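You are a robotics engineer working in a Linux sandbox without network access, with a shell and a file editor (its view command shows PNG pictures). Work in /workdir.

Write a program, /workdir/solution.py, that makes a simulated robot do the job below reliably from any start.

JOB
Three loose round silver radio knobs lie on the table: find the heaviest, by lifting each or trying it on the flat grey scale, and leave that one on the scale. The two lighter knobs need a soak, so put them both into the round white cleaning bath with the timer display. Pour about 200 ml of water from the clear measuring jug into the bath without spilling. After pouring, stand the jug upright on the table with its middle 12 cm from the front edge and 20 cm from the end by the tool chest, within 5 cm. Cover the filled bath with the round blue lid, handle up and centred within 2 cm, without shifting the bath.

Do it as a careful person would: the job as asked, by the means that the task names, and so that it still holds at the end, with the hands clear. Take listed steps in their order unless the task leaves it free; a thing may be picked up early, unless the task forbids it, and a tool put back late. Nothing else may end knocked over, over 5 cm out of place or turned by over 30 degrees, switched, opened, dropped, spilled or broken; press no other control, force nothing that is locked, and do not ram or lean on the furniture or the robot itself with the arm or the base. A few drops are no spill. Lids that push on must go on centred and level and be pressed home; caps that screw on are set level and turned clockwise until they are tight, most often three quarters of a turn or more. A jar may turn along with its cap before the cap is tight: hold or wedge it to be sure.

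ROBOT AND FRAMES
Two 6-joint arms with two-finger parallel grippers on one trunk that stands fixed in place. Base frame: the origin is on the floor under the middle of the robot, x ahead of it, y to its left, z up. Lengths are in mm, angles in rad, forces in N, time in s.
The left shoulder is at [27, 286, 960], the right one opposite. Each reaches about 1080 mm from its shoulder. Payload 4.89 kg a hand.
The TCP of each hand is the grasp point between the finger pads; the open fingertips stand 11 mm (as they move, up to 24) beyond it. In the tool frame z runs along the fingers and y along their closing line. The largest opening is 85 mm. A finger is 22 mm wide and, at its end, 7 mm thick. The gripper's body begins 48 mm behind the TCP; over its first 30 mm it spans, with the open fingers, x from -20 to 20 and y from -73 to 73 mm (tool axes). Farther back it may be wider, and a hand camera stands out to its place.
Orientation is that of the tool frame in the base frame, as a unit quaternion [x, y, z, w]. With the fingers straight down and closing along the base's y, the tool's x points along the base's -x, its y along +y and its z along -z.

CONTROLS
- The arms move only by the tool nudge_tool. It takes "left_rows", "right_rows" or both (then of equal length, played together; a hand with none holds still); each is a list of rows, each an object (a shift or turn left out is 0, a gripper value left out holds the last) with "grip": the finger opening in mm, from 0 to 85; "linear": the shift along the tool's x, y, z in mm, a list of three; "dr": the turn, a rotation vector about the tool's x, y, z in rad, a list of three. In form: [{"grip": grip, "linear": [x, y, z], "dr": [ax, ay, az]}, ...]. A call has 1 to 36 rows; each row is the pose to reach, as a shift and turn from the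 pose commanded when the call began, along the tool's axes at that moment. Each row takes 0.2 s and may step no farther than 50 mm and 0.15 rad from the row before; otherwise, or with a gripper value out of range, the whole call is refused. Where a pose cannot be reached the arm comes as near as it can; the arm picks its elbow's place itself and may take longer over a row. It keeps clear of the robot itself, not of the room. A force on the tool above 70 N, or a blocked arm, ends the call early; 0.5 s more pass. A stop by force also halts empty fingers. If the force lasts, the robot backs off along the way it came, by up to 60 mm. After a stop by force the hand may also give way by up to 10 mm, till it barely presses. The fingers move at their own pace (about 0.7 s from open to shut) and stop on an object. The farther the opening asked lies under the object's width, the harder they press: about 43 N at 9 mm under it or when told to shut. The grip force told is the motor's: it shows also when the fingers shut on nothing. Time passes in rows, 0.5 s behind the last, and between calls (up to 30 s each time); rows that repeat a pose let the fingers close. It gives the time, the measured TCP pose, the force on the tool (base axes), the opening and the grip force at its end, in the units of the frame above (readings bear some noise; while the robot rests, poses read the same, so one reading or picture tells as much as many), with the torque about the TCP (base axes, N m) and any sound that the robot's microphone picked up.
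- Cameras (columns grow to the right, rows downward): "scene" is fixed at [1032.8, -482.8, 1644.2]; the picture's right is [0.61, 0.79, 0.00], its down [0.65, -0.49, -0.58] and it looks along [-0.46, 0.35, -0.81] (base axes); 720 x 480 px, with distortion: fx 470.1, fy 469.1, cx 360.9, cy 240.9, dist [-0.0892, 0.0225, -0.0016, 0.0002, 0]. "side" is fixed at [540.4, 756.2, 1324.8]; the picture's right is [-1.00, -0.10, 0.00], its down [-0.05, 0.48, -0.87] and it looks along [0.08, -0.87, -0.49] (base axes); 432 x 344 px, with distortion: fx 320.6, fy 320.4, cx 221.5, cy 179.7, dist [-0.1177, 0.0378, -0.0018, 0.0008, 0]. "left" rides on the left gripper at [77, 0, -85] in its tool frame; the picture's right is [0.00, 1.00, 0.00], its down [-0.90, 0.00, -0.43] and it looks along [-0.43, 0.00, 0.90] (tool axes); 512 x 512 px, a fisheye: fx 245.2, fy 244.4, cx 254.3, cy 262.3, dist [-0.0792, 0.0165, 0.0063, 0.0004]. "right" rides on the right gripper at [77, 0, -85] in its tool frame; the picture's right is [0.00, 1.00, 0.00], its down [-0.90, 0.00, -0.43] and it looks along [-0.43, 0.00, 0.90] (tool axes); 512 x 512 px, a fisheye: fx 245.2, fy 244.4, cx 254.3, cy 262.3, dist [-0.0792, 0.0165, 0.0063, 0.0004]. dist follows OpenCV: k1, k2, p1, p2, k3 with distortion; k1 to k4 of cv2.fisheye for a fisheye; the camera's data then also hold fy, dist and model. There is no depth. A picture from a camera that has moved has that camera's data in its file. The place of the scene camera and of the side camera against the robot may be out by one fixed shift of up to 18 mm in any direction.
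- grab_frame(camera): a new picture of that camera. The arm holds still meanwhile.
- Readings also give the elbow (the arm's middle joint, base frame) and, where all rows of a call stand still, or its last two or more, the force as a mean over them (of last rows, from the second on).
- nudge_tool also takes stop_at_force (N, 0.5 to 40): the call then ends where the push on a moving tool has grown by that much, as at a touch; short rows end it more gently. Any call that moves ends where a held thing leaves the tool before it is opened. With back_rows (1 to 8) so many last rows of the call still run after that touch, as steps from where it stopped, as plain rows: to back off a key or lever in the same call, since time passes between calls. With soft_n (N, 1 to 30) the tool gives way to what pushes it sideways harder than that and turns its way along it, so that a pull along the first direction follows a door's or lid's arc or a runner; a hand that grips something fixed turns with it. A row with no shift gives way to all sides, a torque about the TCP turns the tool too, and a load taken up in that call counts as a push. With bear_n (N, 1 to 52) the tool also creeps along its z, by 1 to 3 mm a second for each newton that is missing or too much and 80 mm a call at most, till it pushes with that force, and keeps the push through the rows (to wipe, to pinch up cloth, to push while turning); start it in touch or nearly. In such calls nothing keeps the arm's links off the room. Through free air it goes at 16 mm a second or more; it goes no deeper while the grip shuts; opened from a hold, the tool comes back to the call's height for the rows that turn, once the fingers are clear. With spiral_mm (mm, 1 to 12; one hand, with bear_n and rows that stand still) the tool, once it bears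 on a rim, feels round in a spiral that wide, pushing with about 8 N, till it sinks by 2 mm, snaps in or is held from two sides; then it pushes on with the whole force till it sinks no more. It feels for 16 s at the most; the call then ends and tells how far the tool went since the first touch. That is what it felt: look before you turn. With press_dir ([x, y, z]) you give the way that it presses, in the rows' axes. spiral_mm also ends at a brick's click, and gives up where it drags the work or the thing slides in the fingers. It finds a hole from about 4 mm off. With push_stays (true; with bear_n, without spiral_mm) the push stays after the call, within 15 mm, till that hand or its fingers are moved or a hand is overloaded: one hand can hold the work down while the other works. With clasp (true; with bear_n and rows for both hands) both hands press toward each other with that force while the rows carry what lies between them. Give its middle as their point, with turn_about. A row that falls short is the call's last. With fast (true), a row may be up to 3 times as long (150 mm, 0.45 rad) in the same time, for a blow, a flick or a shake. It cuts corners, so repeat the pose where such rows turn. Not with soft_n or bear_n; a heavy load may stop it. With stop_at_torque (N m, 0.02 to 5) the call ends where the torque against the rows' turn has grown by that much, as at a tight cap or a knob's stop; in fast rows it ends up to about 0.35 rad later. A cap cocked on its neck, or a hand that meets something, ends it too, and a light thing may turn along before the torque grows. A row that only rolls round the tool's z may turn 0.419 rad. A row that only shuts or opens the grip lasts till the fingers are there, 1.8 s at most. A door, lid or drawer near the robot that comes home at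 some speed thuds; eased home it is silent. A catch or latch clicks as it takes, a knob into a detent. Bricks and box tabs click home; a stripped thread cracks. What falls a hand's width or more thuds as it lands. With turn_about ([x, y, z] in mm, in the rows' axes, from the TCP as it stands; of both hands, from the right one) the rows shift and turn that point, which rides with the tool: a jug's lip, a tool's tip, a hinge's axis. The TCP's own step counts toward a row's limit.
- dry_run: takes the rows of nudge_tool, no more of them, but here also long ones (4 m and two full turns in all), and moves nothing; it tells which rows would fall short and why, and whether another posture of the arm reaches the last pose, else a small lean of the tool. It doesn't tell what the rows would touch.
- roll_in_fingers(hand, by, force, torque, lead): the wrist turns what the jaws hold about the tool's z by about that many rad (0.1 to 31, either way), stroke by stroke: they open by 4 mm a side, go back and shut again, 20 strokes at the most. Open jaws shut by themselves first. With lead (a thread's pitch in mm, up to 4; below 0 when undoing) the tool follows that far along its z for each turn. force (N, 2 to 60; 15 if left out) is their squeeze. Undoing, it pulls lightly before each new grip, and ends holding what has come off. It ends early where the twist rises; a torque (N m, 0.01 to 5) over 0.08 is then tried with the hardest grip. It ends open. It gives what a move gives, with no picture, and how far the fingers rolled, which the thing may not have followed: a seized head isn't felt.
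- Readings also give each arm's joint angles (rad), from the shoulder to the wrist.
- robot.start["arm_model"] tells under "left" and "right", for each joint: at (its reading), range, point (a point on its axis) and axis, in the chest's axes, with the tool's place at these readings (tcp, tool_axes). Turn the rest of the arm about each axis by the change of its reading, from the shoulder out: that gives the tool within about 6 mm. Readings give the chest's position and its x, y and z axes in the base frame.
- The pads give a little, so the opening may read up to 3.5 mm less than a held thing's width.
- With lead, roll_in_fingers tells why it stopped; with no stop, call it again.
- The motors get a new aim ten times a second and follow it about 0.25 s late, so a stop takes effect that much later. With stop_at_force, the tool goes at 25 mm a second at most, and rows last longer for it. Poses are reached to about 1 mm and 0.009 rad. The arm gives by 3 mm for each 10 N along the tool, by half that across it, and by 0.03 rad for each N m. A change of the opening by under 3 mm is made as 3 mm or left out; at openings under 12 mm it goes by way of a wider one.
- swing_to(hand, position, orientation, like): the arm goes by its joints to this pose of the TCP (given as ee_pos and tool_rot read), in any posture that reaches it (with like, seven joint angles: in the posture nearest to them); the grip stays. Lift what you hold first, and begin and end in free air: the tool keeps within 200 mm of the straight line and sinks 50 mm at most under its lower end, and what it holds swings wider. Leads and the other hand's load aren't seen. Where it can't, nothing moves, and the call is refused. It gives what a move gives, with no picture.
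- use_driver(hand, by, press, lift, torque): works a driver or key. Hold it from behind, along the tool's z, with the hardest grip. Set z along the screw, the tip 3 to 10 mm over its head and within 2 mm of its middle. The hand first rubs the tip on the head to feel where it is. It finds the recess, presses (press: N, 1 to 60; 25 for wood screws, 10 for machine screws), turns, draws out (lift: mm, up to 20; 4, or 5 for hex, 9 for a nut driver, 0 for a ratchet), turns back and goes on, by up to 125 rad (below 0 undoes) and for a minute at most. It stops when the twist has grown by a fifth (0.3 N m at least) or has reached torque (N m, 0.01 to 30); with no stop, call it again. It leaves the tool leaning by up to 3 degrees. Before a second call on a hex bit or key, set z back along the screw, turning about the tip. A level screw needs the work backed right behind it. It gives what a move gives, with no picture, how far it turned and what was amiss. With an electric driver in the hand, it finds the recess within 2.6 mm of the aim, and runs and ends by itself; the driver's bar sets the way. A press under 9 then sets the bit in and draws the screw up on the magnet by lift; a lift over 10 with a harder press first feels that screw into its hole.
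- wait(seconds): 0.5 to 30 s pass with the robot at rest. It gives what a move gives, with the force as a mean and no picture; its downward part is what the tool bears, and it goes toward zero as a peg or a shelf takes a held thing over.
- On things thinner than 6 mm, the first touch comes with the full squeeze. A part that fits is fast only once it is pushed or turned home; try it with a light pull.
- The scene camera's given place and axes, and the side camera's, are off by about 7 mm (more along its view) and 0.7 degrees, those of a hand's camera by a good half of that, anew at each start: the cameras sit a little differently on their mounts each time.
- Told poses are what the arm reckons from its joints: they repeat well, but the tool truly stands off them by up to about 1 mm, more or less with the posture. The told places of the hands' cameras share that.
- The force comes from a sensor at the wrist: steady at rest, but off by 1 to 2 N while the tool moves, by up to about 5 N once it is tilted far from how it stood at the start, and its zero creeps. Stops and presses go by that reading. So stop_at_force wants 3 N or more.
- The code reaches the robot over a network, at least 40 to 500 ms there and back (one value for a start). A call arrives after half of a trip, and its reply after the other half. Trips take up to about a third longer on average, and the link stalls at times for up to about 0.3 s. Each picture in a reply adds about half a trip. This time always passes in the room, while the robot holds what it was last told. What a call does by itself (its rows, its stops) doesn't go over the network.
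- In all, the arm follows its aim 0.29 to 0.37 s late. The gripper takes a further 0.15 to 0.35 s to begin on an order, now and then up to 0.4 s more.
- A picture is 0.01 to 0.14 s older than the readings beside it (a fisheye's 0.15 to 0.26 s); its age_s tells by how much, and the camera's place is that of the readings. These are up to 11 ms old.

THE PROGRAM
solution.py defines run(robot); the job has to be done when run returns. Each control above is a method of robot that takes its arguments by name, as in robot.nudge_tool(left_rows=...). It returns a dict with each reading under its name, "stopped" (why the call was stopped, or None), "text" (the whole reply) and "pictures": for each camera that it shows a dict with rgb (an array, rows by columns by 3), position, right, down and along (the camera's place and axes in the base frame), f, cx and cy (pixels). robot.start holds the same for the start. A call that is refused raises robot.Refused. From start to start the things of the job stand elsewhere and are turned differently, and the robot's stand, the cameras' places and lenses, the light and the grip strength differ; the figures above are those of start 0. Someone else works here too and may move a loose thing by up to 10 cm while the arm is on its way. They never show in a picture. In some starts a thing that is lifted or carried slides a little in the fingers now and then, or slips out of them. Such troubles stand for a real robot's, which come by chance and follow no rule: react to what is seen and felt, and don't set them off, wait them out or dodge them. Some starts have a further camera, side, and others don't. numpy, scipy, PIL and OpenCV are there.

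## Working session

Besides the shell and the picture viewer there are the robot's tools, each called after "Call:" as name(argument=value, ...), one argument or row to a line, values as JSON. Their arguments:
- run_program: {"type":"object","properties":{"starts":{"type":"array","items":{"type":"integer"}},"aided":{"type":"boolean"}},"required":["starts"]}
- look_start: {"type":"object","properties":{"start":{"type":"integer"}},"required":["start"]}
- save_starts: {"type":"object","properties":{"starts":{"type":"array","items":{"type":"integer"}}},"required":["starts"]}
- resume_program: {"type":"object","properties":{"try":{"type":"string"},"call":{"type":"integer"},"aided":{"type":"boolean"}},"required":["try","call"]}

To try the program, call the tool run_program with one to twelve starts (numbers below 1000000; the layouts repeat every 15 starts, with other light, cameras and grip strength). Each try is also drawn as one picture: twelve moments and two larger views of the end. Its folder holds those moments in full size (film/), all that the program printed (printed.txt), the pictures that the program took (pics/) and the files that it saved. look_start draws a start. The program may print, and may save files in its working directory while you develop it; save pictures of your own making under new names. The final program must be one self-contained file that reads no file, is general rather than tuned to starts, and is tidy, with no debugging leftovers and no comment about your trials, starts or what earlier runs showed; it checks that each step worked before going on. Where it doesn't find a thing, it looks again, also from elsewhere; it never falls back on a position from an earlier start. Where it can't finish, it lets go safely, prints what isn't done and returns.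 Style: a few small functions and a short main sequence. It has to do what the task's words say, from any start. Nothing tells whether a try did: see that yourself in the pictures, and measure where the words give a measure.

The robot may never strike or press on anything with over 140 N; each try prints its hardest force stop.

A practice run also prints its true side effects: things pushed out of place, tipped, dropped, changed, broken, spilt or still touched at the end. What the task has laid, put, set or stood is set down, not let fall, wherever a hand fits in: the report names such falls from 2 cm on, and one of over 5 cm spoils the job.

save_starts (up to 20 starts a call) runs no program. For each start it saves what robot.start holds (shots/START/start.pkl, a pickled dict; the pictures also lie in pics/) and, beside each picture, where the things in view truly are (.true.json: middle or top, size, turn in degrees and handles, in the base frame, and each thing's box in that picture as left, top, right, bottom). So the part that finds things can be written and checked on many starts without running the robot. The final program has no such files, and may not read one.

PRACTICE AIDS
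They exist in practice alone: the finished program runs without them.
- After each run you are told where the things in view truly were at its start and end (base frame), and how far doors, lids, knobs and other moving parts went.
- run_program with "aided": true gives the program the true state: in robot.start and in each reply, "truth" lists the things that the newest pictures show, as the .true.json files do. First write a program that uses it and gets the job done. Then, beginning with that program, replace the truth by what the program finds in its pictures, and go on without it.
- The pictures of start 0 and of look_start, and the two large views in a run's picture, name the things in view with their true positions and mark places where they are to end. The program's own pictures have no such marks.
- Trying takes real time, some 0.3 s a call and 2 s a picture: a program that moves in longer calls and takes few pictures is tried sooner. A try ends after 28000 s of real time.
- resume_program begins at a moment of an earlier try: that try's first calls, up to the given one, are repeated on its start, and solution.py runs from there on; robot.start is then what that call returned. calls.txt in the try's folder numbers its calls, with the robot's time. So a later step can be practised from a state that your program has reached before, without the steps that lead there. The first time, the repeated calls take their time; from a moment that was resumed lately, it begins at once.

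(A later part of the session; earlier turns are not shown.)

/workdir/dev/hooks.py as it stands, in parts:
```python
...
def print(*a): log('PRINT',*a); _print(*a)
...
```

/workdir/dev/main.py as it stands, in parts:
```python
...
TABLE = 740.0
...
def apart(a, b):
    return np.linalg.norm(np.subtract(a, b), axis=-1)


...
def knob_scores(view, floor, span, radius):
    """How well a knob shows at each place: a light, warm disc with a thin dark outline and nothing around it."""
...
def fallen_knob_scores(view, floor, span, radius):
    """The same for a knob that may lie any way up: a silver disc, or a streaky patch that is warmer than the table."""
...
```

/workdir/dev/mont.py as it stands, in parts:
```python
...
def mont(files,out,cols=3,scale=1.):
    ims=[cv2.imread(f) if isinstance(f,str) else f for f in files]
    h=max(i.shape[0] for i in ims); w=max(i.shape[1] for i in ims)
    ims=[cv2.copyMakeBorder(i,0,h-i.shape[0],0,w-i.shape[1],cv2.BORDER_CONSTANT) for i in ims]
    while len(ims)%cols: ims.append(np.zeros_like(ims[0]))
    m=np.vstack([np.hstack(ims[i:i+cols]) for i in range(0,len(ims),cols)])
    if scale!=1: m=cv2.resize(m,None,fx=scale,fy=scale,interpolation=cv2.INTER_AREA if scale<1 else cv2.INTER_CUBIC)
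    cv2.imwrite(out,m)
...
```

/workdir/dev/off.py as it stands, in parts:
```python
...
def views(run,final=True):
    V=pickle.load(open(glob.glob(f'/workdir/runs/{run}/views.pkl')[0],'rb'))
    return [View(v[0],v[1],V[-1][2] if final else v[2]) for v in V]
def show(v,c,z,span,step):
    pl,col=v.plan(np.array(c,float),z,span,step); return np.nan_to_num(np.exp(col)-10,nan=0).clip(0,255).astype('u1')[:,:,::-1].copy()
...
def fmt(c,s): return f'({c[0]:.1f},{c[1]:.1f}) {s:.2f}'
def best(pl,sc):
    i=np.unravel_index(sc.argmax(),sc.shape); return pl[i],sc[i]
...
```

Call:
run_program(
  starts=[112,113,114,215,316,417,518,619,720,821,922,1023],
)

```text
start 112: the program ran to its end; ended at 595 s after 278 calls; force stops 0; side effects: none; picture: runs/030_start112/film.png
truly, at the start (base frame, mm): pulled tuning knob middle [634.0, -11.0, 749.0], turned -112.0 degrees; parts scale pan top [463.0, 220.0, 758.0], turned -90.0 degrees; pulled tone knob middle [657.0, -92.0, 749.0], turned 122.0 degrees; ultrasonic bath middle [829.0, -275.0, 800.0], turned -98.0 degrees; pulled tone knob middle [472.0, -115.0, 749.0], turned 56.0 degrees; water jug middle [415.0, -250.0, 812.0], turned 0.0 degrees; table end top [430.0, -180.0, 740.0], turned -90.0 degrees; bath lid middle [430.0, 20.0, 756.0], turned -90.0 degrees; sponge middle [570.0, -270.0, 756.0]; parts scale middle [445.0, 220.0, 749.0], turned -90.0 degrees; sorting tray middle [628.0, 215.0, 750.0], turned -90.0 degrees; parts scale tare button middle [359.0, 165.0, 759.0], slid to -0.0 (shut 0.0, open 2.0); tuner circuit board middle [730.0, 25.0, 749.0], turned -82.0 degrees; bath start button middle [732.0, -297.0, 774.0], slid to -0.0 (shut 0.0, open 2.0)
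truly, at the end (base frame, mm): pulled tuning knob middle [461.0, 220.0, 767.0], turned -116.0 degrees; parts scale pan top [463.0, 220.0, 758.0], turned -90.0 degrees; pulled tone knob middle [857.0, -275.0, 804.0], turned 131.0 degrees; ultrasonic bath middle [828.0, -275.0, 800.0], turned -99.0 degrees; pulled tone knob middle [821.0, -281.0, 804.0], turned 176.0 degrees; water jug middle [452.0, -169.0, 812.0], turned 2.0 degrees; table end top [430.0, -180.0, 740.0], turned -90.0 degrees; bath lid middle [840.0, -276.0, 871.0], turned -88.0 degrees; sponge middle [570.0, -270.0, 756.0]; bath start button middle [730.0, -295.0, 774.0], slid to -0.0 (shut 0.0, open 2.0); dial cord pulley middle [597.0, 465.0, 756.0], turned to 0.0 degrees (shut 0.0, open 360.0); three pulley bracket middle [605.0, 462.0, 753.0], turned -90.0 degrees; tuner circuit board middle [730.0, 25.0, 749.0], turned -82.0 degrees
truly, parts that move: parts scale tare button slides from 0 (shut) to 2 (open) mm: -0 at the start, -0 to -0 on the way, -0 at the end; bath start button slides from 0 (shut) to 2 (open) mm: -0 at the start, -0 to -0 on the way, -0 at the end; dial cord pulley turns from 0 (shut) to 360 (open) degrees: 0 at the start, 0 to 0 on the way, 0 at the end; soldering station heat knob turns from 0 (shut) to 270 (open) degrees: 0 at the start, 0 to 0 on the way, 0 at the end; soldering station power button slides from 0 (shut) to 2 (open) mm: -0 at the start, -0 to -0 on the way, -0 at the end; dial cord pulley turns from 0 (shut) to 360 (open) degrees: 0 at the start, 0 to 0 on the way, 0 at the end; dial cord pulley turns from 0 (shut) to 360 (open) degrees: -0 at the start, -0 to -0 on the way, -0 at the end; dial cord pulley turns from 0 (shut) to 360 (open) degrees: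 -0 at the start, -0 to -0 on the way, -0 at the end
The 29 mm knob weighs 14 g
The 29 mm knob weighs 14 g
weigh_knob: the fingers shut to 0 mm; trying again
The 41 mm knob weighs 30 g
195 ml poured
carry_lid: the lid does not lie where it should; trying again

start 113: the program ran to its end; ended at 580 s after 258 calls; force stops 0; side effects: none; picture: runs/030_start113/film.png
truly, at the start (base frame, mm): pulled tuning knob middle [689.0, 30.0, 749.0], turned -39.0 degrees; parts scale pan top [513.0, 220.0, 758.0], turned -90.0 degrees; pulled tone knob middle [784.0, -103.0, 749.0], turned 178.0 degrees; ultrasonic bath middle [849.0, -273.0, 800.0], turned -116.0 degrees; pulled tone knob middle [605.0, -156.0, 749.0], turned -94.0 degrees; water jug middle [460.0, -255.0, 812.0], turned -90.0 degrees; table end top [480.0, -180.0, 740.0], turned -90.0 degrees; bath lid middle [480.0, 20.0, 756.0], turned -90.0 degrees; sponge middle [620.0, -270.0, 756.0]; parts scale tare button middle [409.0, 165.0, 759.0], slid to -0.0 (shut 0.0, open 2.0)
truly, at the end (base frame, mm): pulled tuning knob middle [510.0, 221.0, 767.0], turned -39.0 degrees; parts scale pan top [513.0, 220.0, 758.0], turned -90.0 degrees; pulled tone knob middle [877.0, -273.0, 804.0], turned -172.0 degrees; ultrasonic bath middle [849.0, -273.0, 800.0], turned -116.0 degrees; pulled tone knob middle [844.0, -279.0, 804.0], turned -88.0 degrees; water jug middle [504.0, -166.0, 812.0], turned 0.0 degrees; table end top [480.0, -180.0, 740.0], turned -90.0 degrees; bath lid middle [861.0, -277.0, 871.0], turned -88.0 degrees; sponge middle [620.0, -270.0, 756.0]; tuner circuit board middle [780.0, 25.0, 749.0], turned -82.0 degrees
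truly, parts that move: parts scale tare button slides from 0 (shut) to 2 (open) mm: -0 at the start, -0 to -0 on the way, -0 at the end; bath start button slides from 0 (shut) to 2 (open) mm: -0 at the start, -0 to -0 on the way, -0 at the end; dial cord pulley turns from 0 (shut) to 360 (open) degrees: 0 at the start, 0 to 0 on the way, 0 at the end; soldering station power button slides from 0 (shut) to 2 (open) mm: -0 at the start, -0 to -0 on the way, -0 at the end; soldering station heat knob turns from 0 (shut) to 270 (open) degrees: 0 at the start, 0 to 0 on the way, 0 at the end; dial cord pulley turns from 0 (shut) to 360 (open) degrees: 0 at the start, 0 to 0 on the way, 0 at the end; dial cord pulley turns from 0 (shut) to 360 (open) degrees: -0 at the start, -0 to -0 on the way, -0 at the end; dial cord pulley turns from 0 (shut) to 360 (open) degrees: -0 at the start, -0 to -0 on the way, -0 at the end
The 29 mm knob weighs 14 g
weigh_knob: the fingers shut to 0 mm; trying again
The 29 mm knob weighs 14 g
The 41 mm knob weighs 30 g
191 ml poured

start 114: the program ran to its end; ended at 530 s after 243 calls; force stops 0; side effects: none; picture: runs/030_start114/film.png
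truly, at the start (base frame, mm): pulled tuning knob middle [681.0, -9.0, 749.0], turned -176.0 degrees; parts scale pan top [513.0, 220.0, 758.0], turned -90.0 degrees; pulled tone knob middle [599.0, -29.0, 749.0], turned 26.0 degrees; ultrasonic bath middle [818.0, -196.0, 800.0], turned -93.0 degrees; pulled tone knob middle [553.0, -117.0, 749.0], turned 44.0 degrees; water jug middle [423.0, -294.0, 812.0], turned -89.0 degrees; table end top [480.0, -180.0, 740.0], turned -90.0 degrees; bath lid middle [439.0, 29.0, 756.0], turned 168.0 degrees; sponge middle [620.0, -270.0, 756.0]; parts scale tare button middle [409.0, 165.0, 759.0], slid to -0.0 (shut 0.0, open 2.0)
truly, at the end (base frame, mm): pulled tuning knob middle [512.0, 220.0, 767.0], turned -176.0 degrees; parts scale pan top [513.0, 220.0, 758.0], turned -90.0 degrees; pulled tone knob middle [847.0, -190.0, 804.0], turned 43.0 degrees; ultrasonic bath middle [818.0, -196.0, 800.0], turned -93.0 degrees; pulled tone knob middle [814.0, -200.0, 804.0], turned 61.0 degrees; water jug middle [503.0, -169.0, 812.0], turned 0.0 degrees; table end top [480.0, -180.0, 740.0], turned -90.0 degrees; bath lid middle [828.0, -196.0, 871.0], turned 173.0 degrees; sponge middle [620.0, -270.0, 756.0]; bath start button middle [723.0, -226.0, 774.0], slid to -0.0 (shut 0.0, open 2.0); tuner circuit board middle [780.0, 25.0, 749.0], turned -82.0 degrees
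truly, parts that move: parts scale tare button slides from 0 (shut) to 2 (open) mm: -0 at the start, -0 to -0 on the way, -0 at the end; bath start button slides from 0 (shut) to 2 (open) mm: -0 at the start, -0 to -0 on the way, -0 at the end; dial cord pulley turns from 0 (shut) to 360 (open) degrees: 0 at the start, 0 to 0 on the way, 0 at the end; dial cord pulley turns from 0 (shut) to 360 (open) degrees: 0 at the start, 0 to 0 on the way, 0 at the end; dial cord pulley turns from 0 (shut) to 360 (open) degrees: -0 at the start, -0 to -0 on the way, -0 at the end; soldering station heat knob turns from 0 (shut) to 270 (open) degrees: 0 at the start, 0 to 0 on the way, 0 at the end; soldering station power button slides from 0 (shut) to 2 (open) mm: -0 at the start, -0 to -0 on the way, -0 at the end; dial cord pulley turns from 0 (shut) to 360 (open) degrees: -0 at the start, -0 to -0 on the way, -0 at the end
The 29 mm knob weighs 14 g
The 29 mm knob weighs 14 g
The 41 mm knob weighs 30 g
203 ml poured

start 215: the program ran to its end; ended at 597 s after 266 calls; force stops 0; side effects: none; picture: runs/030_start215/film.png
truly, at the start (base frame, mm): pulled tuning knob middle [565.0, -50.0, 749.0], turned 148.0 degrees; parts scale pan top [463.0, 170.0, 758.0], turned -90.0 degrees; pulled tone knob middle [637.0, -169.0, 749.0], turned -155.0 degrees; ultrasonic bath middle [784.0, -308.0, 800.0], turned -153.0 degrees; pulled tone knob middle [523.0, -201.0, 749.0], turned -50.0 degrees; water jug middle [414.0, -340.0, 812.0], turned -169.0 degrees; table end top [430.0, -230.0, 740.0], turned -90.0 degrees; bath lid middle [430.0, -30.0, 756.0], turned -90.0 degrees; sponge middle [570.0, -320.0, 756.0]; parts scale tare button middle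 [359.0, 115.0, 759.0], slid to -0.0 (shut 0.0, open 2.0); parts scale middle [445.0, 170.0, 749.0], turned -90.0 degrees; bath start button middle [710.0, -241.0, 774.0], slid to -0.0 (shut 0.0, open 2.0)
truly, at the end (base frame, mm): pulled tuning knob middle [461.0, 171.0, 767.0], turned 151.0 degrees; parts scale pan top [463.0, 170.0, 758.0], turned -90.0 degrees; pulled tone knob middle [807.0, -314.0, 804.0], turned -145.0 degrees; ultrasonic bath middle [784.0, -307.0, 800.0], turned -153.0 degrees; pulled tone knob middle [773.0, -319.0, 804.0], turned -83.0 degrees; water jug middle [455.0, -216.0, 812.0], turned 2.0 degrees; table end top [430.0, -230.0, 740.0], turned -90.0 degrees; bath lid middle [790.0, -319.0, 871.0], turned -88.0 degrees; sponge middle [570.0, -320.0, 756.0]; bath start button middle [710.0, -241.0, 774.0], slid to -0.0 (shut 0.0, open 2.0); dial cord pulley middle [597.0, 415.0, 756.0], turned to 0.0 degrees (shut 0.0, open 360.0); tuner circuit board middle [730.0, -25.0, 749.0], turned -82.0 degrees
truly, parts that move: parts scale tare button slides from 0 (shut) to 2 (open) mm: -0 at the start, -0 to -0 on the way, -0 at the end; bath start button slides from 0 (shut) to 2 (open) mm: -0 at the start, -0 to -0 on the way, -0 at the end; dial cord pulley turns from 0 (shut) to 360 (open) degrees: 0 at the start, 0 to 0 on the way, 0 at the end; soldering station heat knob turns from 0 (shut) to 270 (open) degrees: 0 at the start, 0 to 0 on the way, 0 at the end; soldering station power button slides from 0 (shut) to 2 (open) mm: -0 at the start, -0 to -0 on the way, -0 at the end; dial cord pulley turns from 0 (shut) to 360 (open) degrees: 0 at the start, 0 to 0 on the way, 0 at the end; dial cord pulley turns from 0 (shut) to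 360 (open) degrees: -0 at the start, -0 to -0 on the way, -0 at the end; dial cord pulley turns from 0 (shut) to 360 (open) degrees: -0 at the start, -0 to -0 on the way, -0 at the end
The 29 mm knob weighs 14 g
The 29 mm knob weighs 14 g
return_knob: the fingers shut to 0 mm; trying again
weigh_knob: the held thing slipped out; trying again
The 41 mm knob weighs 30 g
203 ml poured

start 316: the program ran to its end; ended at 669 s after 295 calls; force stops 0; side effects: none; picture: runs/030_start316/film.png
truly, at the start (base frame, mm): pulled tuning knob middle [696.0, 16.0, 749.0], turned 162.0 degrees; parts scale pan top [513.0, 220.0, 758.0], turned -90.0 degrees; pulled tone knob middle [791.0, -67.0, 749.0], turned -44.0 degrees; ultrasonic bath middle [930.0, -186.0, 800.0], turned -90.0 degrees; pulled tone knob middle [604.0, -135.0, 749.0], turned -53.0 degrees; water jug middle [439.0, -225.0, 812.0], turned 14.0 degrees; table end top [480.0, -180.0, 740.0], turned -90.0 degrees; bath lid middle [500.0, 28.0, 756.0], turned 3.0 degrees; sponge middle [620.0, -270.0, 756.0]; parts scale tare button middle [409.0, 165.0, 759.0], slid to -0.0 (shut 0.0, open 2.0)
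truly, at the end (base frame, mm): pulled tuning knob middle [510.0, 219.0, 767.0], turned 162.0 degrees; parts scale pan top [513.0, 220.0, 758.0], turned -90.0 degrees; pulled tone knob middle [962.0, -181.0, 804.0], turned -29.0 degrees; ultrasonic bath middle [930.0, -186.0, 800.0], turned -90.0 degrees; pulled tone knob middle [926.0, -190.0, 804.0], turned -29.0 degrees; water jug middle [500.0, -168.0, 812.0], turned 1.0 degrees; table end top [480.0, -180.0, 740.0], turned -90.0 degrees; bath lid middle [942.0, -186.0, 871.0], turned 3.0 degrees; sponge middle [620.0, -270.0, 756.0]; bath start button middle [837.0, -221.0, 774.0], slid to -0.0 (shut 0.0, open 2.0); tuner circuit board middle [780.0, 25.0, 749.0], turned -82.0 degrees
truly, parts that move: parts scale tare button slides from 0 (shut) to 2 (open) mm: -0 at the start, -0 to -0 on the way, -0 at the end; bath start button slides from 0 (shut) to 2 (open) mm: -0 at the start, -0 to -0 on the way, -0 at the end; soldering station heat knob turns from 0 (shut) to 270 (open) degrees: 0 at the start, 0 to 0 on the way, 0 at the end; soldering station power button slides from 0 (shut) to 2 (open) mm: -0 at the start, -0 to -0 on the way, -0 at the end; dial cord pulley turns from 0 (shut) to 360 (open) degrees: 0 at the start, 0 to 0 on the way, 0 at the end; dial cord pulley turns from 0 (shut) to 360 (open) degrees: 0 at the start, 0 to 0 on the way, 0 at the end; dial cord pulley turns from 0 (shut) to 360 (open) degrees: -0 at the start, -0 to -0 on the way, -0 at the end; dial cord pulley turns from 0 (shut) to 360 (open) degrees: -0 at the start, -0 to -0 on the way, -0 at the end
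The 29 mm knob weighs 14 g
The 29 mm knob weighs 14 g
The 41 mm knob weighs 30 g
soak_knob: the fingers shut to 0 mm; trying again
144 ml poured
187 ml poured

start 417: the program ran to its end; ended at 612 s after 289 calls; force stops 0; side effects: none; picture: runs/030_start417/film.png
truly, at the start (base frame, mm): pulled tuning knob middle [629.0, 19.0, 749.0], turned -168.0 degrees; parts scale pan top [463.0, 220.0, 758.0], turned -90.0 degrees; pulled tone knob middle [625.0, -80.0, 749.0], turned -78.0 degrees; ultrasonic bath middle [813.0, -162.0, 800.0], turned -23.0 degrees; pulled tone knob middle [608.0, -145.0, 749.0], turned -66.0 degrees; water jug middle [393.0, -218.0, 812.0], turned 74.0 degrees; table end top [430.0, -180.0, 740.0], turned -90.0 degrees; bath lid middle [430.0, 20.0, 756.0], turned -90.0 degrees; sponge middle [570.0, -270.0, 756.0]; sorting tray middle [628.0, 215.0, 750.0], turned -90.0 degrees; parts scale middle [445.0, 220.0, 749.0], turned -90.0 degrees; parts scale tare button middle [359.0, 165.0, 759.0], slid to -0.0 (shut 0.0, open 2.0); tuner circuit board middle [730.0, 25.0, 749.0], turned -82.0 degrees
truly, at the end (base frame, mm): pulled tuning knob middle [460.0, 219.0, 767.0], turned -168.0 degrees; parts scale pan top [463.0, 220.0, 758.0], turned -90.0 degrees; pulled tone knob middle [836.0, -146.0, 804.0], turned -59.0 degrees; ultrasonic bath middle [813.0, -162.0, 800.0], turned -24.0 degrees; pulled tone knob middle [800.0, -159.0, 804.0], turned -44.0 degrees; water jug middle [458.0, -168.0, 812.0], turned 2.0 degrees; table end top [430.0, -180.0, 740.0], turned -90.0 degrees; bath lid middle [819.0, -152.0, 871.0], turned -90.0 degrees; sponge middle [570.0, -270.0, 756.0]; dial cord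 pulley middle [597.0, 465.0, 756.0], turned to 0.0 degrees (shut 0.0, open 360.0); bath start button middle [808.0, -261.0, 774.0], slid to -0.0 (shut 0.0, open 2.0); tuner circuit board middle [730.0, 25.0, 749.0], turned -82.0 degrees; three pulley bracket middle [605.0, 462.0, 753.0], turned -90.0 degrees
truly, parts that move: parts scale tare button slides from 0 (shut) to 2 (open) mm: -0 at the start, -0 to -0 on the way, -0 at the end; dial cord pulley turns from 0 (shut) to 360 (open) degrees: 0 at the start, 0 to 0 on the way, 0 at the end; bath start button slides from 0 (shut) to 2 (open) mm: -0 at the start, -0 to -0 on the way, -0 at the end; soldering station power button slides from 0 (shut) to 2 (open) mm: -0 at the start, -0 to -0 on the way, -0 at the end; soldering station heat knob turns from 0 (shut) to 270 (open) degrees: 0 at the start, 0 to 0 on the way, 0 at the end; dial cord pulley turns from 0 (shut) to 360 (open) degrees: 0 at the start, 0 to 0 on the way, 0 at the end; dial cord pulley turns from 0 (shut) to 360 (open) degrees: -0 at the start, -0 to -0 on the way, -0 at the end; dial cord pulley turns from 0 (shut) to 360 (open) degrees: -0 at the start, -0 to -0 on the way, -0 at the end
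The 29 mm knob weighs 14 g
The 29 mm knob weighs 14 g
The 41 mm knob weighs 30 g
soak_knob: the fingers shut to 0 mm; trying again
186 ml poured
203 ml poured

start 518: the program ran to its end; ended at 604 s after 274 calls; force stops 0; side effects: none; picture: runs/030_start518/film.png
truly, at the start (base frame, mm): pulled tuning knob middle [689.0, 30.0, 749.0], turned -39.0 degrees; parts scale pan top [513.0, 220.0, 758.0], turned -90.0 degrees; pulled tone knob middle [784.0, -103.0, 749.0], turned 178.0 degrees; ultrasonic bath middle [849.0, -273.0, 800.0], turned -116.0 degrees; pulled tone knob middle [605.0, -156.0, 749.0], turned -94.0 degrees; water jug middle [460.0, -255.0, 812.0], turned -90.0 degrees; table end top [480.0, -180.0, 740.0], turned -90.0 degrees; bath lid middle [480.0, 20.0, 756.0], turned -90.0 degrees; parts scale middle [495.0, 220.0, 749.0], turned -90.0 degrees; parts scale tare button middle [409.0, 165.0, 759.0], slid to -0.0 (shut 0.0, open 2.0); sorting tray middle [678.0, 215.0, 750.0], turned -90.0 degrees
truly, at the end (base frame, mm): pulled tuning knob middle [511.0, 219.0, 767.0], turned -39.0 degrees; parts scale pan top [513.0, 220.0, 758.0], turned -90.0 degrees; pulled tone knob middle [879.0, -276.0, 804.0], turned -176.0 degrees; ultrasonic bath middle [850.0, -273.0, 800.0], turned -116.0 degrees; pulled tone knob middle [843.0, -282.0, 804.0], turned -35.0 degrees; water jug middle [503.0, -170.0, 812.0], turned 0.0 degrees; table end top [480.0, -180.0, 740.0], turned -90.0 degrees; bath lid middle [860.0, -280.0, 871.0], turned -85.0 degrees; sponge middle [620.0, -270.0, 756.0]; tuner circuit board middle [780.0, 25.0, 749.0], turned -82.0 degrees
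truly, parts that move: parts scale tare button slides from 0 (shut) to 2 (open) mm: -0 at the start, -0 to -0 on the way, -0 at the end; bath start button slides from 0 (shut) to 2 (open) mm: -0 at the start, -0 to -0 on the way, -0 at the end; dial cord pulley turns from 0 (shut) to 360 (open) degrees: 0 at the start, 0 to 0 on the way, 0 at the end; dial cord pulley turns from 0 (shut) to 360 (open) degrees: 0 at the start, 0 to 0 on the way, 0 at the end; dial cord pulley turns from 0 (shut) to 360 (open) degrees: -0 at the start, -0 to -0 on the way, -0 at the end; soldering station power button slides from 0 (shut) to 2 (open) mm: -0 at the start, -0 to -0 on the way, -0 at the end; soldering station heat knob turns from 0 (shut) to 270 (open) degrees: 0 at the start, 0 to 0 on the way, 0 at the end; dial cord pulley turns from 0 (shut) to 360 (open) degrees: -0 at the start, -0 to -0 on the way, -0 at the end
The 29 mm knob weighs 14 g
The 29 mm knob weighs 14 g
The 41 mm knob weighs 30 g
pour: the jug has slid 28 mm in the fingers; trying again
201 ml poured

start 619: the program ran to its end; ended at 617 s after 303 calls; force stops 0; side effects: none; picture: runs/030_start619/film.png
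truly, at the start (base frame, mm): pulled tuning knob middle [688.0, 53.0, 749.0], turned 173.0 degrees; parts scale pan top [513.0, 220.0, 758.0], turned -90.0 degrees; pulled tone knob middle [691.0, -34.0, 749.0], turned 31.0 degrees; ultrasonic bath middle [872.0, -196.0, 800.0], turned -7.0 degrees; pulled tone knob middle [655.0, -105.0, 749.0], turned -14.0 degrees; water jug middle [444.0, -270.0, 812.0], turned 86.0 degrees; table end top [480.0, -180.0, 740.0], turned -90.0 degrees; bath lid middle [523.0, 22.0, 756.0], turned -94.0 degrees; sponge middle [620.0, -270.0, 756.0]; parts scale middle [495.0, 220.0, 749.0], turned -90.0 degrees; sorting tray middle [678.0, 215.0, 750.0], turned -90.0 degrees; parts scale tare button middle [409.0, 165.0, 759.0], slid to -0.0 (shut 0.0, open 2.0)
truly, at the end (base frame, mm): pulled tuning knob middle [509.0, 221.0, 767.0], turned 174.0 degrees; parts scale pan top [513.0, 220.0, 758.0], turned -90.0 degrees; pulled tone knob middle [890.0, -177.0, 804.0], turned 45.0 degrees; ultrasonic bath middle [872.0, -196.0, 800.0], turned -7.0 degrees; pulled tone knob middle [857.0, -188.0, 804.0], turned 19.0 degrees; water jug middle [504.0, -166.0, 812.0], turned 2.0 degrees; table end top [480.0, -180.0, 740.0], turned -90.0 degrees; bath lid middle [872.0, -183.0, 871.0], turned -94.0 degrees; sponge middle [620.0, -270.0, 756.0]; tuner circuit board middle [780.0, 25.0, 749.0], turned -82.0 degrees
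truly, parts that move: parts scale tare button slides from 0 (shut) to 2 (open) mm: -0 at the start, -0 to -0 on the way, -0 at the end; bath start button slides from 0 (shut) to 2 (open) mm: -0 at the start, -0 to -0 on the way, -0 at the end; soldering station heat knob turns from 0 (shut) to 270 (open) degrees: 0 at the start, 0 to 0 on the way, 0 at the end; dial cord pulley turns from 0 (shut) to 360 (open) degrees: 0 at the start, 0 to 0 on the way, 0 at the end; soldering station power button slides from 0 (shut) to 2 (open) mm: -0 at the start, -0 to -0 on the way, -0 at the end; dial cord pulley turns from 0 (shut) to 360 (open) degrees: 0 at the start, 0 to 0 on the way, 0 at the end; dial cord pulley turns from 0 (shut) to 360 (open) degrees: -0 at the start, -0 to -0 on the way, -0 at the end; dial cord pulley turns from 0 (shut) to 360 (open) degrees: -0 at the start, -0 to -0 on the way, -0 at the end
The 29 mm knob weighs 14 g
weigh_knob: the fingers shut to 0 mm; trying again
weigh_knob: the held thing slipped out; trying again
The 29 mm knob weighs 14 g
The 41 mm knob weighs 30 g
176 ml poured
202 ml poured

start 720: the program ran to its end; ended at 287 s after 163 calls; force stops 0; side effects: pulled tone knob was let fall 4 cm into its place; picture: runs/030_start720/film.png
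truly, at the start (base frame, mm): pulled tuning knob middle [671.0, 38.0, 749.0], turned -180.0 degrees; parts scale pan top [513.0, 220.0, 758.0], turned -90.0 degrees; pulled tone knob middle [620.0, -46.0, 749.0], turned 174.0 degrees; ultrasonic bath middle [892.0, -140.0, 800.0], turned -180.0 degrees; pulled tone knob middle [603.0, -150.0, 749.0], turned 22.0 degrees; water jug middle [469.0, -279.0, 812.0], turned -87.0 degrees; table end top [480.0, -180.0, 740.0], turned -90.0 degrees; bath lid middle [478.0, 31.0, 756.0], turned -94.0 degrees; parts scale middle [495.0, 220.0, 749.0], turned -90.0 degrees; sponge middle [620.0, -270.0, 756.0]; parts scale tare button middle [409.0, 165.0, 759.0], slid to -0.0 (shut 0.0, open 2.0)
truly, at the end (base frame, mm): pulled tuning knob middle [671.0, 38.0, 749.0], turned -180.0 degrees; parts scale pan top [513.0, 220.0, 758.0], turned -90.0 degrees; pulled tone knob middle [615.0, 24.0, 749.0], turned -161.0 degrees; ultrasonic bath middle [892.0, -140.0, 800.0], turned -180.0 degrees; pulled tone knob middle [603.0, -150.0, 749.0], turned 22.0 degrees; water jug middle [469.0, -279.0, 812.0], turned -87.0 degrees; table end top [480.0, -180.0, 740.0], turned -90.0 degrees; bath lid middle [478.0, 31.0, 756.0], turned -94.0 degrees; sponge middle [620.0, -270.0, 756.0]; parts scale tare button middle [409.0, 165.0, 759.0], slid to -0.0 (shut 0.0, open 2.0); parts scale middle [495.0, 220.0, 749.0], turned -90.0 degrees; tuner circuit board middle [780.0, 25.0, 749.0], turned -82.0 degrees; bath start button middle [857.0, -47.0, 774.0], slid to -0.0 (shut 0.0, open 2.0); sorting tray middle [678.0, 215.0, 750.0], turned -90.0 degrees
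truly, parts that move: parts scale tare button slides from 0 (shut) to 2 (open) mm: -0 at the start, -0 to -0 on the way, -0 at the end; bath start button slides from 0 (shut) to 2 (open) mm: -0 at the start, -0 to -0 on the way, -0 at the end; dial cord pulley turns from 0 (shut) to 360 (open) degrees: 0 at the start, 0 to 0 on the way, 0 at the end; soldering station heat knob turns from 0 (shut) to 270 (open) degrees: 0 at the start, 0 to 0 on the way, 0 at the end; soldering station power button slides from 0 (shut) to 2 (open) mm: -0 at the start, -0 to -0 on the way, -0 at the end
weigh_knob: the held thing slipped out; trying again
weigh_knob: the fingers shut to 0 mm; trying again
weigh_knob: the fingers shut to 0 mm; trying again
Stopped: the knob is nowhere to be seen. Not done: weigh the knobs, leave the heaviest on the scale, soak the lighter knobs, make room for the jug, pour the water, stand the jug, cover the bath, check and withdraw

start 821: the program ran to its end; ended at 616 s after 273 calls; force stops 0; side effects: none; picture: runs/030_start821/film.png
truly, at the start (base frame, mm): pulled tuning knob middle [565.0, 42.0, 749.0], turned 127.0 degrees; parts scale pan top [463.0, 220.0, 758.0], turned -90.0 degrees; pulled tone knob middle [703.0, -117.0, 749.0], turned -152.0 degrees; ultrasonic bath middle [803.0, -246.0, 800.0], turned -91.0 degrees; pulled tone knob middle [563.0, -169.0, 749.0], turned 102.0 degrees; water jug middle [410.0, -255.0, 812.0], turned -90.0 degrees; table end top [430.0, -180.0, 740.0], turned -90.0 degrees; bath lid middle [430.0, 20.0, 756.0], turned -90.0 degrees; bath start button middle [710.0, -279.0, 774.0], slid to -0.0 (shut 0.0, open 2.0); sponge middle [570.0, -270.0, 756.0]; parts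 scale tare button middle [359.0, 165.0, 759.0], slid to -0.0 (shut 0.0, open 2.0); parts scale middle [445.0, 220.0, 749.0], turned -90.0 degrees
truly, at the end (base frame, mm): pulled tuning knob middle [461.0, 220.0, 767.0], turned 171.0 degrees; parts scale pan top [463.0, 220.0, 758.0], turned -90.0 degrees; pulled tone knob middle [831.0, -241.0, 804.0], turned -107.0 degrees; ultrasonic bath middle [803.0, -246.0, 800.0], turned -91.0 degrees; pulled tone knob middle [797.0, -250.0, 804.0], turned 164.0 degrees; water jug middle [455.0, -170.0, 812.0], turned 0.0 degrees; table end top [430.0, -180.0, 740.0], turned -90.0 degrees; bath lid middle [813.0, -247.0, 871.0], turned -90.0 degrees; sponge middle [570.0, -270.0, 756.0]; bath start button middle [709.0, -279.0, 774.0], slid to -0.0 (shut 0.0, open 2.0); dial cord pulley middle [597.0, 465.0, 756.0], turned to 0.0 degrees (shut 0.0, open 360.0); three pulley bracket middle [605.0, 462.0, 753.0], turned -90.0 degrees; tuner circuit board middle [730.0, 25.0, 749.0], turned -82.0 degrees
truly, parts that move: bath start button slides from 0 (shut) to 2 (open) mm: -0 at the start, -0 to -0 on the way, -0 at the end; parts scale tare button slides from 0 (shut) to 2 (open) mm: -0 at the start, -0 to -0 on the way, -0 at the end; dial cord pulley turns from 0 (shut) to 360 (open) degrees: 0 at the start, 0 to 0 on the way, 0 at the end; soldering station power button slides from 0 (shut) to 2 (open) mm: -0 at the start, -0 to -0 on the way, -0 at the end; soldering station heat knob turns from 0 (shut) to 270 (open) degrees: 0 at the start, 0 to 0 on the way, 0 at the end; dial cord pulley turns from 0 (shut) to 360 (open) degrees: 0 at the start, 0 to 0 on the way, 0 at the end; dial cord pulley turns from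 0 (shut) to 360 (open) degrees: -0 at the start, -0 to -0 on the way, -0 at the end; dial cord pulley turns from 0 (shut) to 360 (open) degrees: -0 at the start, -0 to -0 on the way, -0 at the end
The 29 mm knob weighs 14 g
The 29 mm knob weighs 14 g
weigh_knob: the held thing slipped out; trying again
weigh_knob: the fingers shut to 0 mm; trying again
The 41 mm knob weighs 30 g
206 ml poured

start 922: the program ran to its end; ended at 656 s after 260 calls; force stops 0; side effects: none; picture: runs/030_start922/film.png
truly, at the start (base frame, mm): pulled tuning knob middle [634.0, -11.0, 749.0], turned -112.0 degrees; parts scale pan top [463.0, 220.0, 758.0], turned -90.0 degrees; pulled tone knob middle [657.0, -92.0, 749.0], turned 122.0 degrees; ultrasonic bath middle [829.0, -275.0, 800.0], turned -98.0 degrees; pulled tone knob middle [472.0, -115.0, 749.0], turned 56.0 degrees; water jug middle [415.0, -250.0, 812.0], turned 0.0 degrees; table end top [430.0, -180.0, 740.0], turned -90.0 degrees; bath lid middle [430.0, 20.0, 756.0], turned -90.0 degrees; sponge middle [570.0, -270.0, 756.0]; parts scale tare button middle [359.0, 165.0, 759.0], slid to -0.0 (shut 0.0, open 2.0); parts scale middle [445.0, 220.0, 749.0], turned -90.0 degrees
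truly, at the end (base frame, mm): pulled tuning knob middle [461.0, 221.0, 767.0], turned -113.0 degrees; parts scale pan top [463.0, 220.0, 758.0], turned -90.0 degrees; pulled tone knob middle [858.0, -273.0, 804.0], turned 128.0 degrees; ultrasonic bath middle [829.0, -275.0, 800.0], turned -98.0 degrees; pulled tone knob middle [826.0, -280.0, 804.0], turned 165.0 degrees; water jug middle [455.0, -168.0, 812.0], turned -1.0 degrees; table end top [430.0, -180.0, 740.0], turned -90.0 degrees; bath lid middle [841.0, -276.0, 871.0], turned -90.0 degrees; sponge middle [570.0, -270.0, 756.0]; dial cord pulley middle [597.0, 465.0, 756.0], turned to 0.0 degrees (shut 0.0, open 360.0); three pulley bracket middle [605.0, 462.0, 753.0], turned -90.0 degrees; tuner circuit board middle [730.0, 25.0, 749.0], turned -82.0 degrees; dial cord pulley middle [607.0, 483.0, 744.0], turned to -0.0 degrees (shut 0.0, open 360.0)
truly, parts that move: parts scale tare button slides from 0 (shut) to 2 (open) mm: -0 at the start, -0 to -0 on the way, -0 at the end; dial cord pulley turns from 0 (shut) to 360 (open) degrees: 0 at the start, 0 to 0 on the way, 0 at the end; dial cord pulley turns from 0 (shut) to 360 (open) degrees: -0 at the start, -0 to -0 on the way, -0 at the end; bath start button slides from 0 (shut) to 2 (open) mm: -0 at the start, -0 to -0 on the way, -0 at the end; dial cord pulley turns from 0 (shut) to 360 (open) degrees: 0 at the start, 0 to 0 on the way, 0 at the end; soldering station heat knob turns from 0 (shut) to 270 (open) degrees: 0 at the start, 0 to 0 on the way, 0 at the end; soldering station power button slides from 0 (shut) to 2 (open) mm: -0 at the start, -0 to -0 on the way, -0 at the end; dial cord pulley turns from 0 (shut) to 360 (open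) degrees: -0 at the start, -0 to -0 on the way, -0 at the end
weigh_knob: the fingers shut to 0 mm; trying again
The 29 mm knob weighs 14 g
The 29 mm knob weighs 14 g
The 41 mm knob weighs 30 g
199 ml poured

start 1023: the program ran to its end; ended at 491 s after 258 calls; force stops 0; side effects: none; picture: runs/030_start1023/film.png
truly, at the start (base frame, mm): pulled tuning knob middle [648.0, -7.0, 749.0], turned 59.0 degrees; parts scale pan top [463.0, 170.0, 758.0], turned -90.0 degrees; pulled tone knob middle [612.0, -84.0, 749.0], turned -65.0 degrees; ultrasonic bath middle [791.0, -331.0, 800.0], turned -20.0 degrees; pulled tone knob middle [579.0, -224.0, 749.0], turned 38.0 degrees; water jug middle [364.0, -272.0, 812.0], turned -88.0 degrees; table end top [430.0, -230.0, 740.0], turned -90.0 degrees; bath lid middle [447.0, -18.0, 756.0], turned -82.0 degrees; sponge middle [570.0, -320.0, 756.0]; parts scale tare button middle [359.0, 115.0, 759.0], slid to -0.0 (shut 0.0, open 2.0)
truly, at the end (base frame, mm): pulled tuning knob middle [460.0, 171.0, 767.0], turned 53.0 degrees; parts scale pan top [463.0, 170.0, 758.0], turned -90.0 degrees; pulled tone knob middle [814.0, -317.0, 804.0], turned -56.0 degrees; ultrasonic bath middle [791.0, -331.0, 800.0], turned -20.0 degrees; pulled tone knob middle [778.0, -322.0, 804.0], turned 52.0 degrees; water jug middle [454.0, -218.0, 812.0], turned -2.0 degrees; table end top [430.0, -230.0, 740.0], turned -90.0 degrees; bath lid middle [795.0, -319.0, 871.0], turned -82.0 degrees; sponge middle [570.0, -320.0, 756.0]; dial cord pulley middle [597.0, 415.0, 756.0], turned to 0.0 degrees (shut 0.0, open 360.0); tuner circuit board middle [730.0, -25.0, 749.0], turned -82.0 degrees
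truly, parts that move: parts scale tare button slides from 0 (shut) to 2 (open) mm: -0 at the start, -0 to -0 on the way, -0 at the end; dial cord pulley turns from 0 (shut) to 360 (open) degrees: 0 at the start, 0 to 0 on the way, 0 at the end; soldering station heat knob turns from 0 (shut) to 270 (open) degrees: 0 at the start, 0 to 0 on the way, 0 at the end; soldering station power button slides from 0 (shut) to 2 (open) mm: -0 at the start, -0 to -0 on the way, -0 at the end; dial cord pulley turns from 0 (shut) to 360 (open) degrees: 0 at the start, 0 to 0 on the way, 0 at the end; dial cord pulley turns from 0 (shut) to 360 (open) degrees: -0 at the start, -0 to -0 on the way, -0 at the end; dial cord pulley turns from 0 (shut) to 360 (open) degrees: -0 at the start, -0 to -0 on the way, -0 at the end
The 29 mm knob weighs 14 g
The 29 mm knob weighs 14 g
weigh_knob: the fingers shut to 0 mm; trying again
The 41 mm knob weighs 30 g
193 ml poured
```

```bash
cd /workdir; sed -n '/done survey/,$p' runs/030_start720/log.txt | cut -c1-200; grep -n -E "knob|mount" runs/030_start720/log.txt | head -24 | cut -c1-160
```

```text
[106 v29] done survey_the_bench
[109 v30] knob [619.6 -45.2] 740.0 [0.62]
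[126 v30] STOP stopped in row 4 (right hand): the held thing left the tool; the commanded pose is now the [620.3, -45.1, 815.4] [-0.2, 0.3, -0.5]
[126 v30] PRINT weigh_knob: the held thing slipped out; trying again
[131 v31] knob [655.6  24.3] 740.0 [0.44]
[133 v32] knob [614.9  20.5] 740.0 [0.48]
[138 v34] suggest knob (330, 330) [[246.0, 393.0], [224.0, 494.0], [304.0, 386.0]]
[142 v35] knob [614.4  11. ] 740.0 [0.41]
[154 v35] STOP stopped in row 5 (right hand): the force on the tool changed by as much as was asked; the  [614.7, 10.1, 780.3] [-0.9, 0.9, 1.2]
[159 v35] PRINT weigh_knob: the fingers shut to 0 mm; trying again
[167 v37] suggest knob (330, 330) [[246.0, 392.0], [221.0, 494.0]]
[173 v39] knob [613.9  21.9] 740.0 [0.54]
[178 v41] suggest knob (150, 450) [[244.0, 391.0], [41.0, 589.0]]
[182 v42] knob [614.2  10.3] 740.0 [0.43]
[194 v42] STOP stopped in row 5 (right hand): the force on the tool changed by as much as was asked; the  [614.6, 11.4, 780.5] [0.2, 0.6, 1.3]
[199 v42] PRINT weigh_knob: the fingers shut to 0 mm; trying again
[205 v43] knob [650.9  29.2] 740.0 [0.48]
[205 v43] knob [582.9 130.2] 740.0 [0.45]
[205 v43] knob [497.9 125.2] 740.0 [0.43]
[207 v44] knob [613.8  21.3] 740.0 [0.5]
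[211 v46] suggest knob (330, 330) [[302.0, 386.0], [246.0, 392.0], [223.0, 494.0], [195.0, 491.0]]
[215 v47] knob [618.2  15.1] 740.0 [0.44]
[221 v50] knob [614.6  21.6] 740.0 [0.58]
[226 v52] suggest knob (150, 450) [[248.0, 390.0], [40.0, 589.0]]
[241 v55] suggest knob (370, 500) [[246.0, 390.0]]
[252 v57] suggest knob (130, 130) [[289.0, 384.0], [238.0, 372.0]]
[256 v58] knob [613.6  23.4] 740.0 [0.45]
[260 v60] knob [487.9 119.6] 740.0 [0.47]
[260 v60] knob [657.9  22.6] 740.0 [0.41]
[262 v61] knob [614.   22.7] 740.0 [0.44]
[270 v63] suggest knob (480, 200) []
[274 v64] suggest knob (300, 60) [[537.0, 121.0], [10.0, 343.0], [11.0, 246.0]]
[286 v67] PRINT Stopped: the knob is nowhere to be seen. Not done: weigh the knobs, leave the heaviest on the scale, soak the lighter knobs, make room for the jug, pour the water, stand the jug, cover
[286 v67] end
3:[31 v6] mount [ 5.8 -0.4  1.2] [ 0.35 -0.45 -0.1 ] 0.53
15:[84 v21] suggest knob (130, 130) [[235.0, 217.0], [252.0, 321.0], [302.0, 406.0]]
16:[88 v22] knob [ 602.1 -150.4] 740.0 [0.59 0.18]
17:[88 v22] knob [619.1 -45.4] 740.0 [0.58 0.23]
18:[91 v23] suggest knob (330, 330) [[253.0, 323.0], [303.0, 405.0]]
19:[94 v24] knob [619.5 -45. ] 740.0 [0.6  0.07]
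20:[94 v24] knob [670.5  39. ] 740.0 [-0.14  0.58]
21:[97 v25] suggest knob (330, 330) [[303.0, 404.0]]
22:[100 v26] knob [670.7  38.8] 740.0 [-0.05  0.64]
23:[102 v27] knob [671.   38.1] 740.0 [0.64]
24:[104 v28] knob [620.  -45.5] 740.0 [0.6]
25:[106 v29] knob [ 602.  -149.7] 740.0 [0.57]
27:[109 v30] knob [619.6 -45.2] 740.0 [0.62]
29:[126 v30] PRINT weigh_knob: the held thing slipped out; trying again
30:[131 v31] knob [655.6  24.3] 740.0 [0.44]
31:[133 v32] knob [614.9  20.5] 740.0 [0.48]
32:[138 v34] suggest knob (330, 330) [[246.0, 393.0], [224.0, 494.0], [304.0, 386.0]]
33:[142 v35] knob [614.4  11. ] 740.0 [0.41]
35:[159 v35] PRINT weigh_knob: the fingers shut to 0 mm; trying again
36:[167 v37] suggest knob (330, 330) [[246.0, 392.0], [221.0, 494.0]]
37:[173 v39] knob [613.9  21.9] 740.0 [0.54]
38:[178 v41] suggest knob (150, 450) [[244.0, 391.0], [41.0, 589.0]]
39:[182 v42] knob [614.2  10.3] 740.0 [0.43]
41:[199 v42] PRINT weigh_knob: the fingers shut to 0 mm; trying again
```

```bash
cd /workdir/dev; python3 - <<'E'
from off import *
V=views('030_start720')
L=[]
for i in (30,31,32,33,35,39,40,42,44,50,51,58):
    v=V[i]; im=show(v,(615,24),754,60,0.4); cv2.putText(im,f'{i} {v.position.round()}',(3,14),0,0.45,(0,0,255),1); L.append(im)
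    pl,s=knob_scores(v,TABLE,130,14.5); pl,f=fallen_knob_scores(v,TABLE,130,14.5)
    m=apart(pl,(615,24))<4; m2=apart(pl,(615,24))<25
    print(i,v.position.round(),s[m].max().round(2),f[m].max().round(2),fmt(*best(pl,f*m2)))
mont(L,'m.png',4,1)
E
```

```text
30 [ 620.  -46. 1010.] 0.04 0.04 (612.6,48.8) 0.13
31 [ 620.  -47. 1010.] 0.22 0.22 (609.6,22.3) 0.28
32 [ 655.   24. 1010.] 0.31 0.48 (614.9,20.5) 0.48
33 [ 615.   19. 1010.] 0.27 0.37 (614.3,24.2) 0.37
35 [ 612.   23. 1011.] 0.26 0.35 (614.4,11.0) 0.41
39 [ 587.  126. 1010.] 0.48 0.54 (613.9,21.9) 0.54
40 [ 615.   21. 1010.] 0.25 0.37 (613.8,23.6) 0.37
42 [ 610.   22. 1010.] 0.24 0.28 (614.2,10.3) 0.43
44 [ 651.   28. 1010.] 0.31 0.5 (613.8,21.3) 0.50
50 [ 590.  125. 1010.] 0.47 0.58 (614.6,21.6) 0.58
51 [ 615.   20. 1010.] 0.23 0.39 (613.9,24.0) 0.39
58 [ 656.   14. 1011.] 0.2 0.45 (613.6,23.4) 0.45
```

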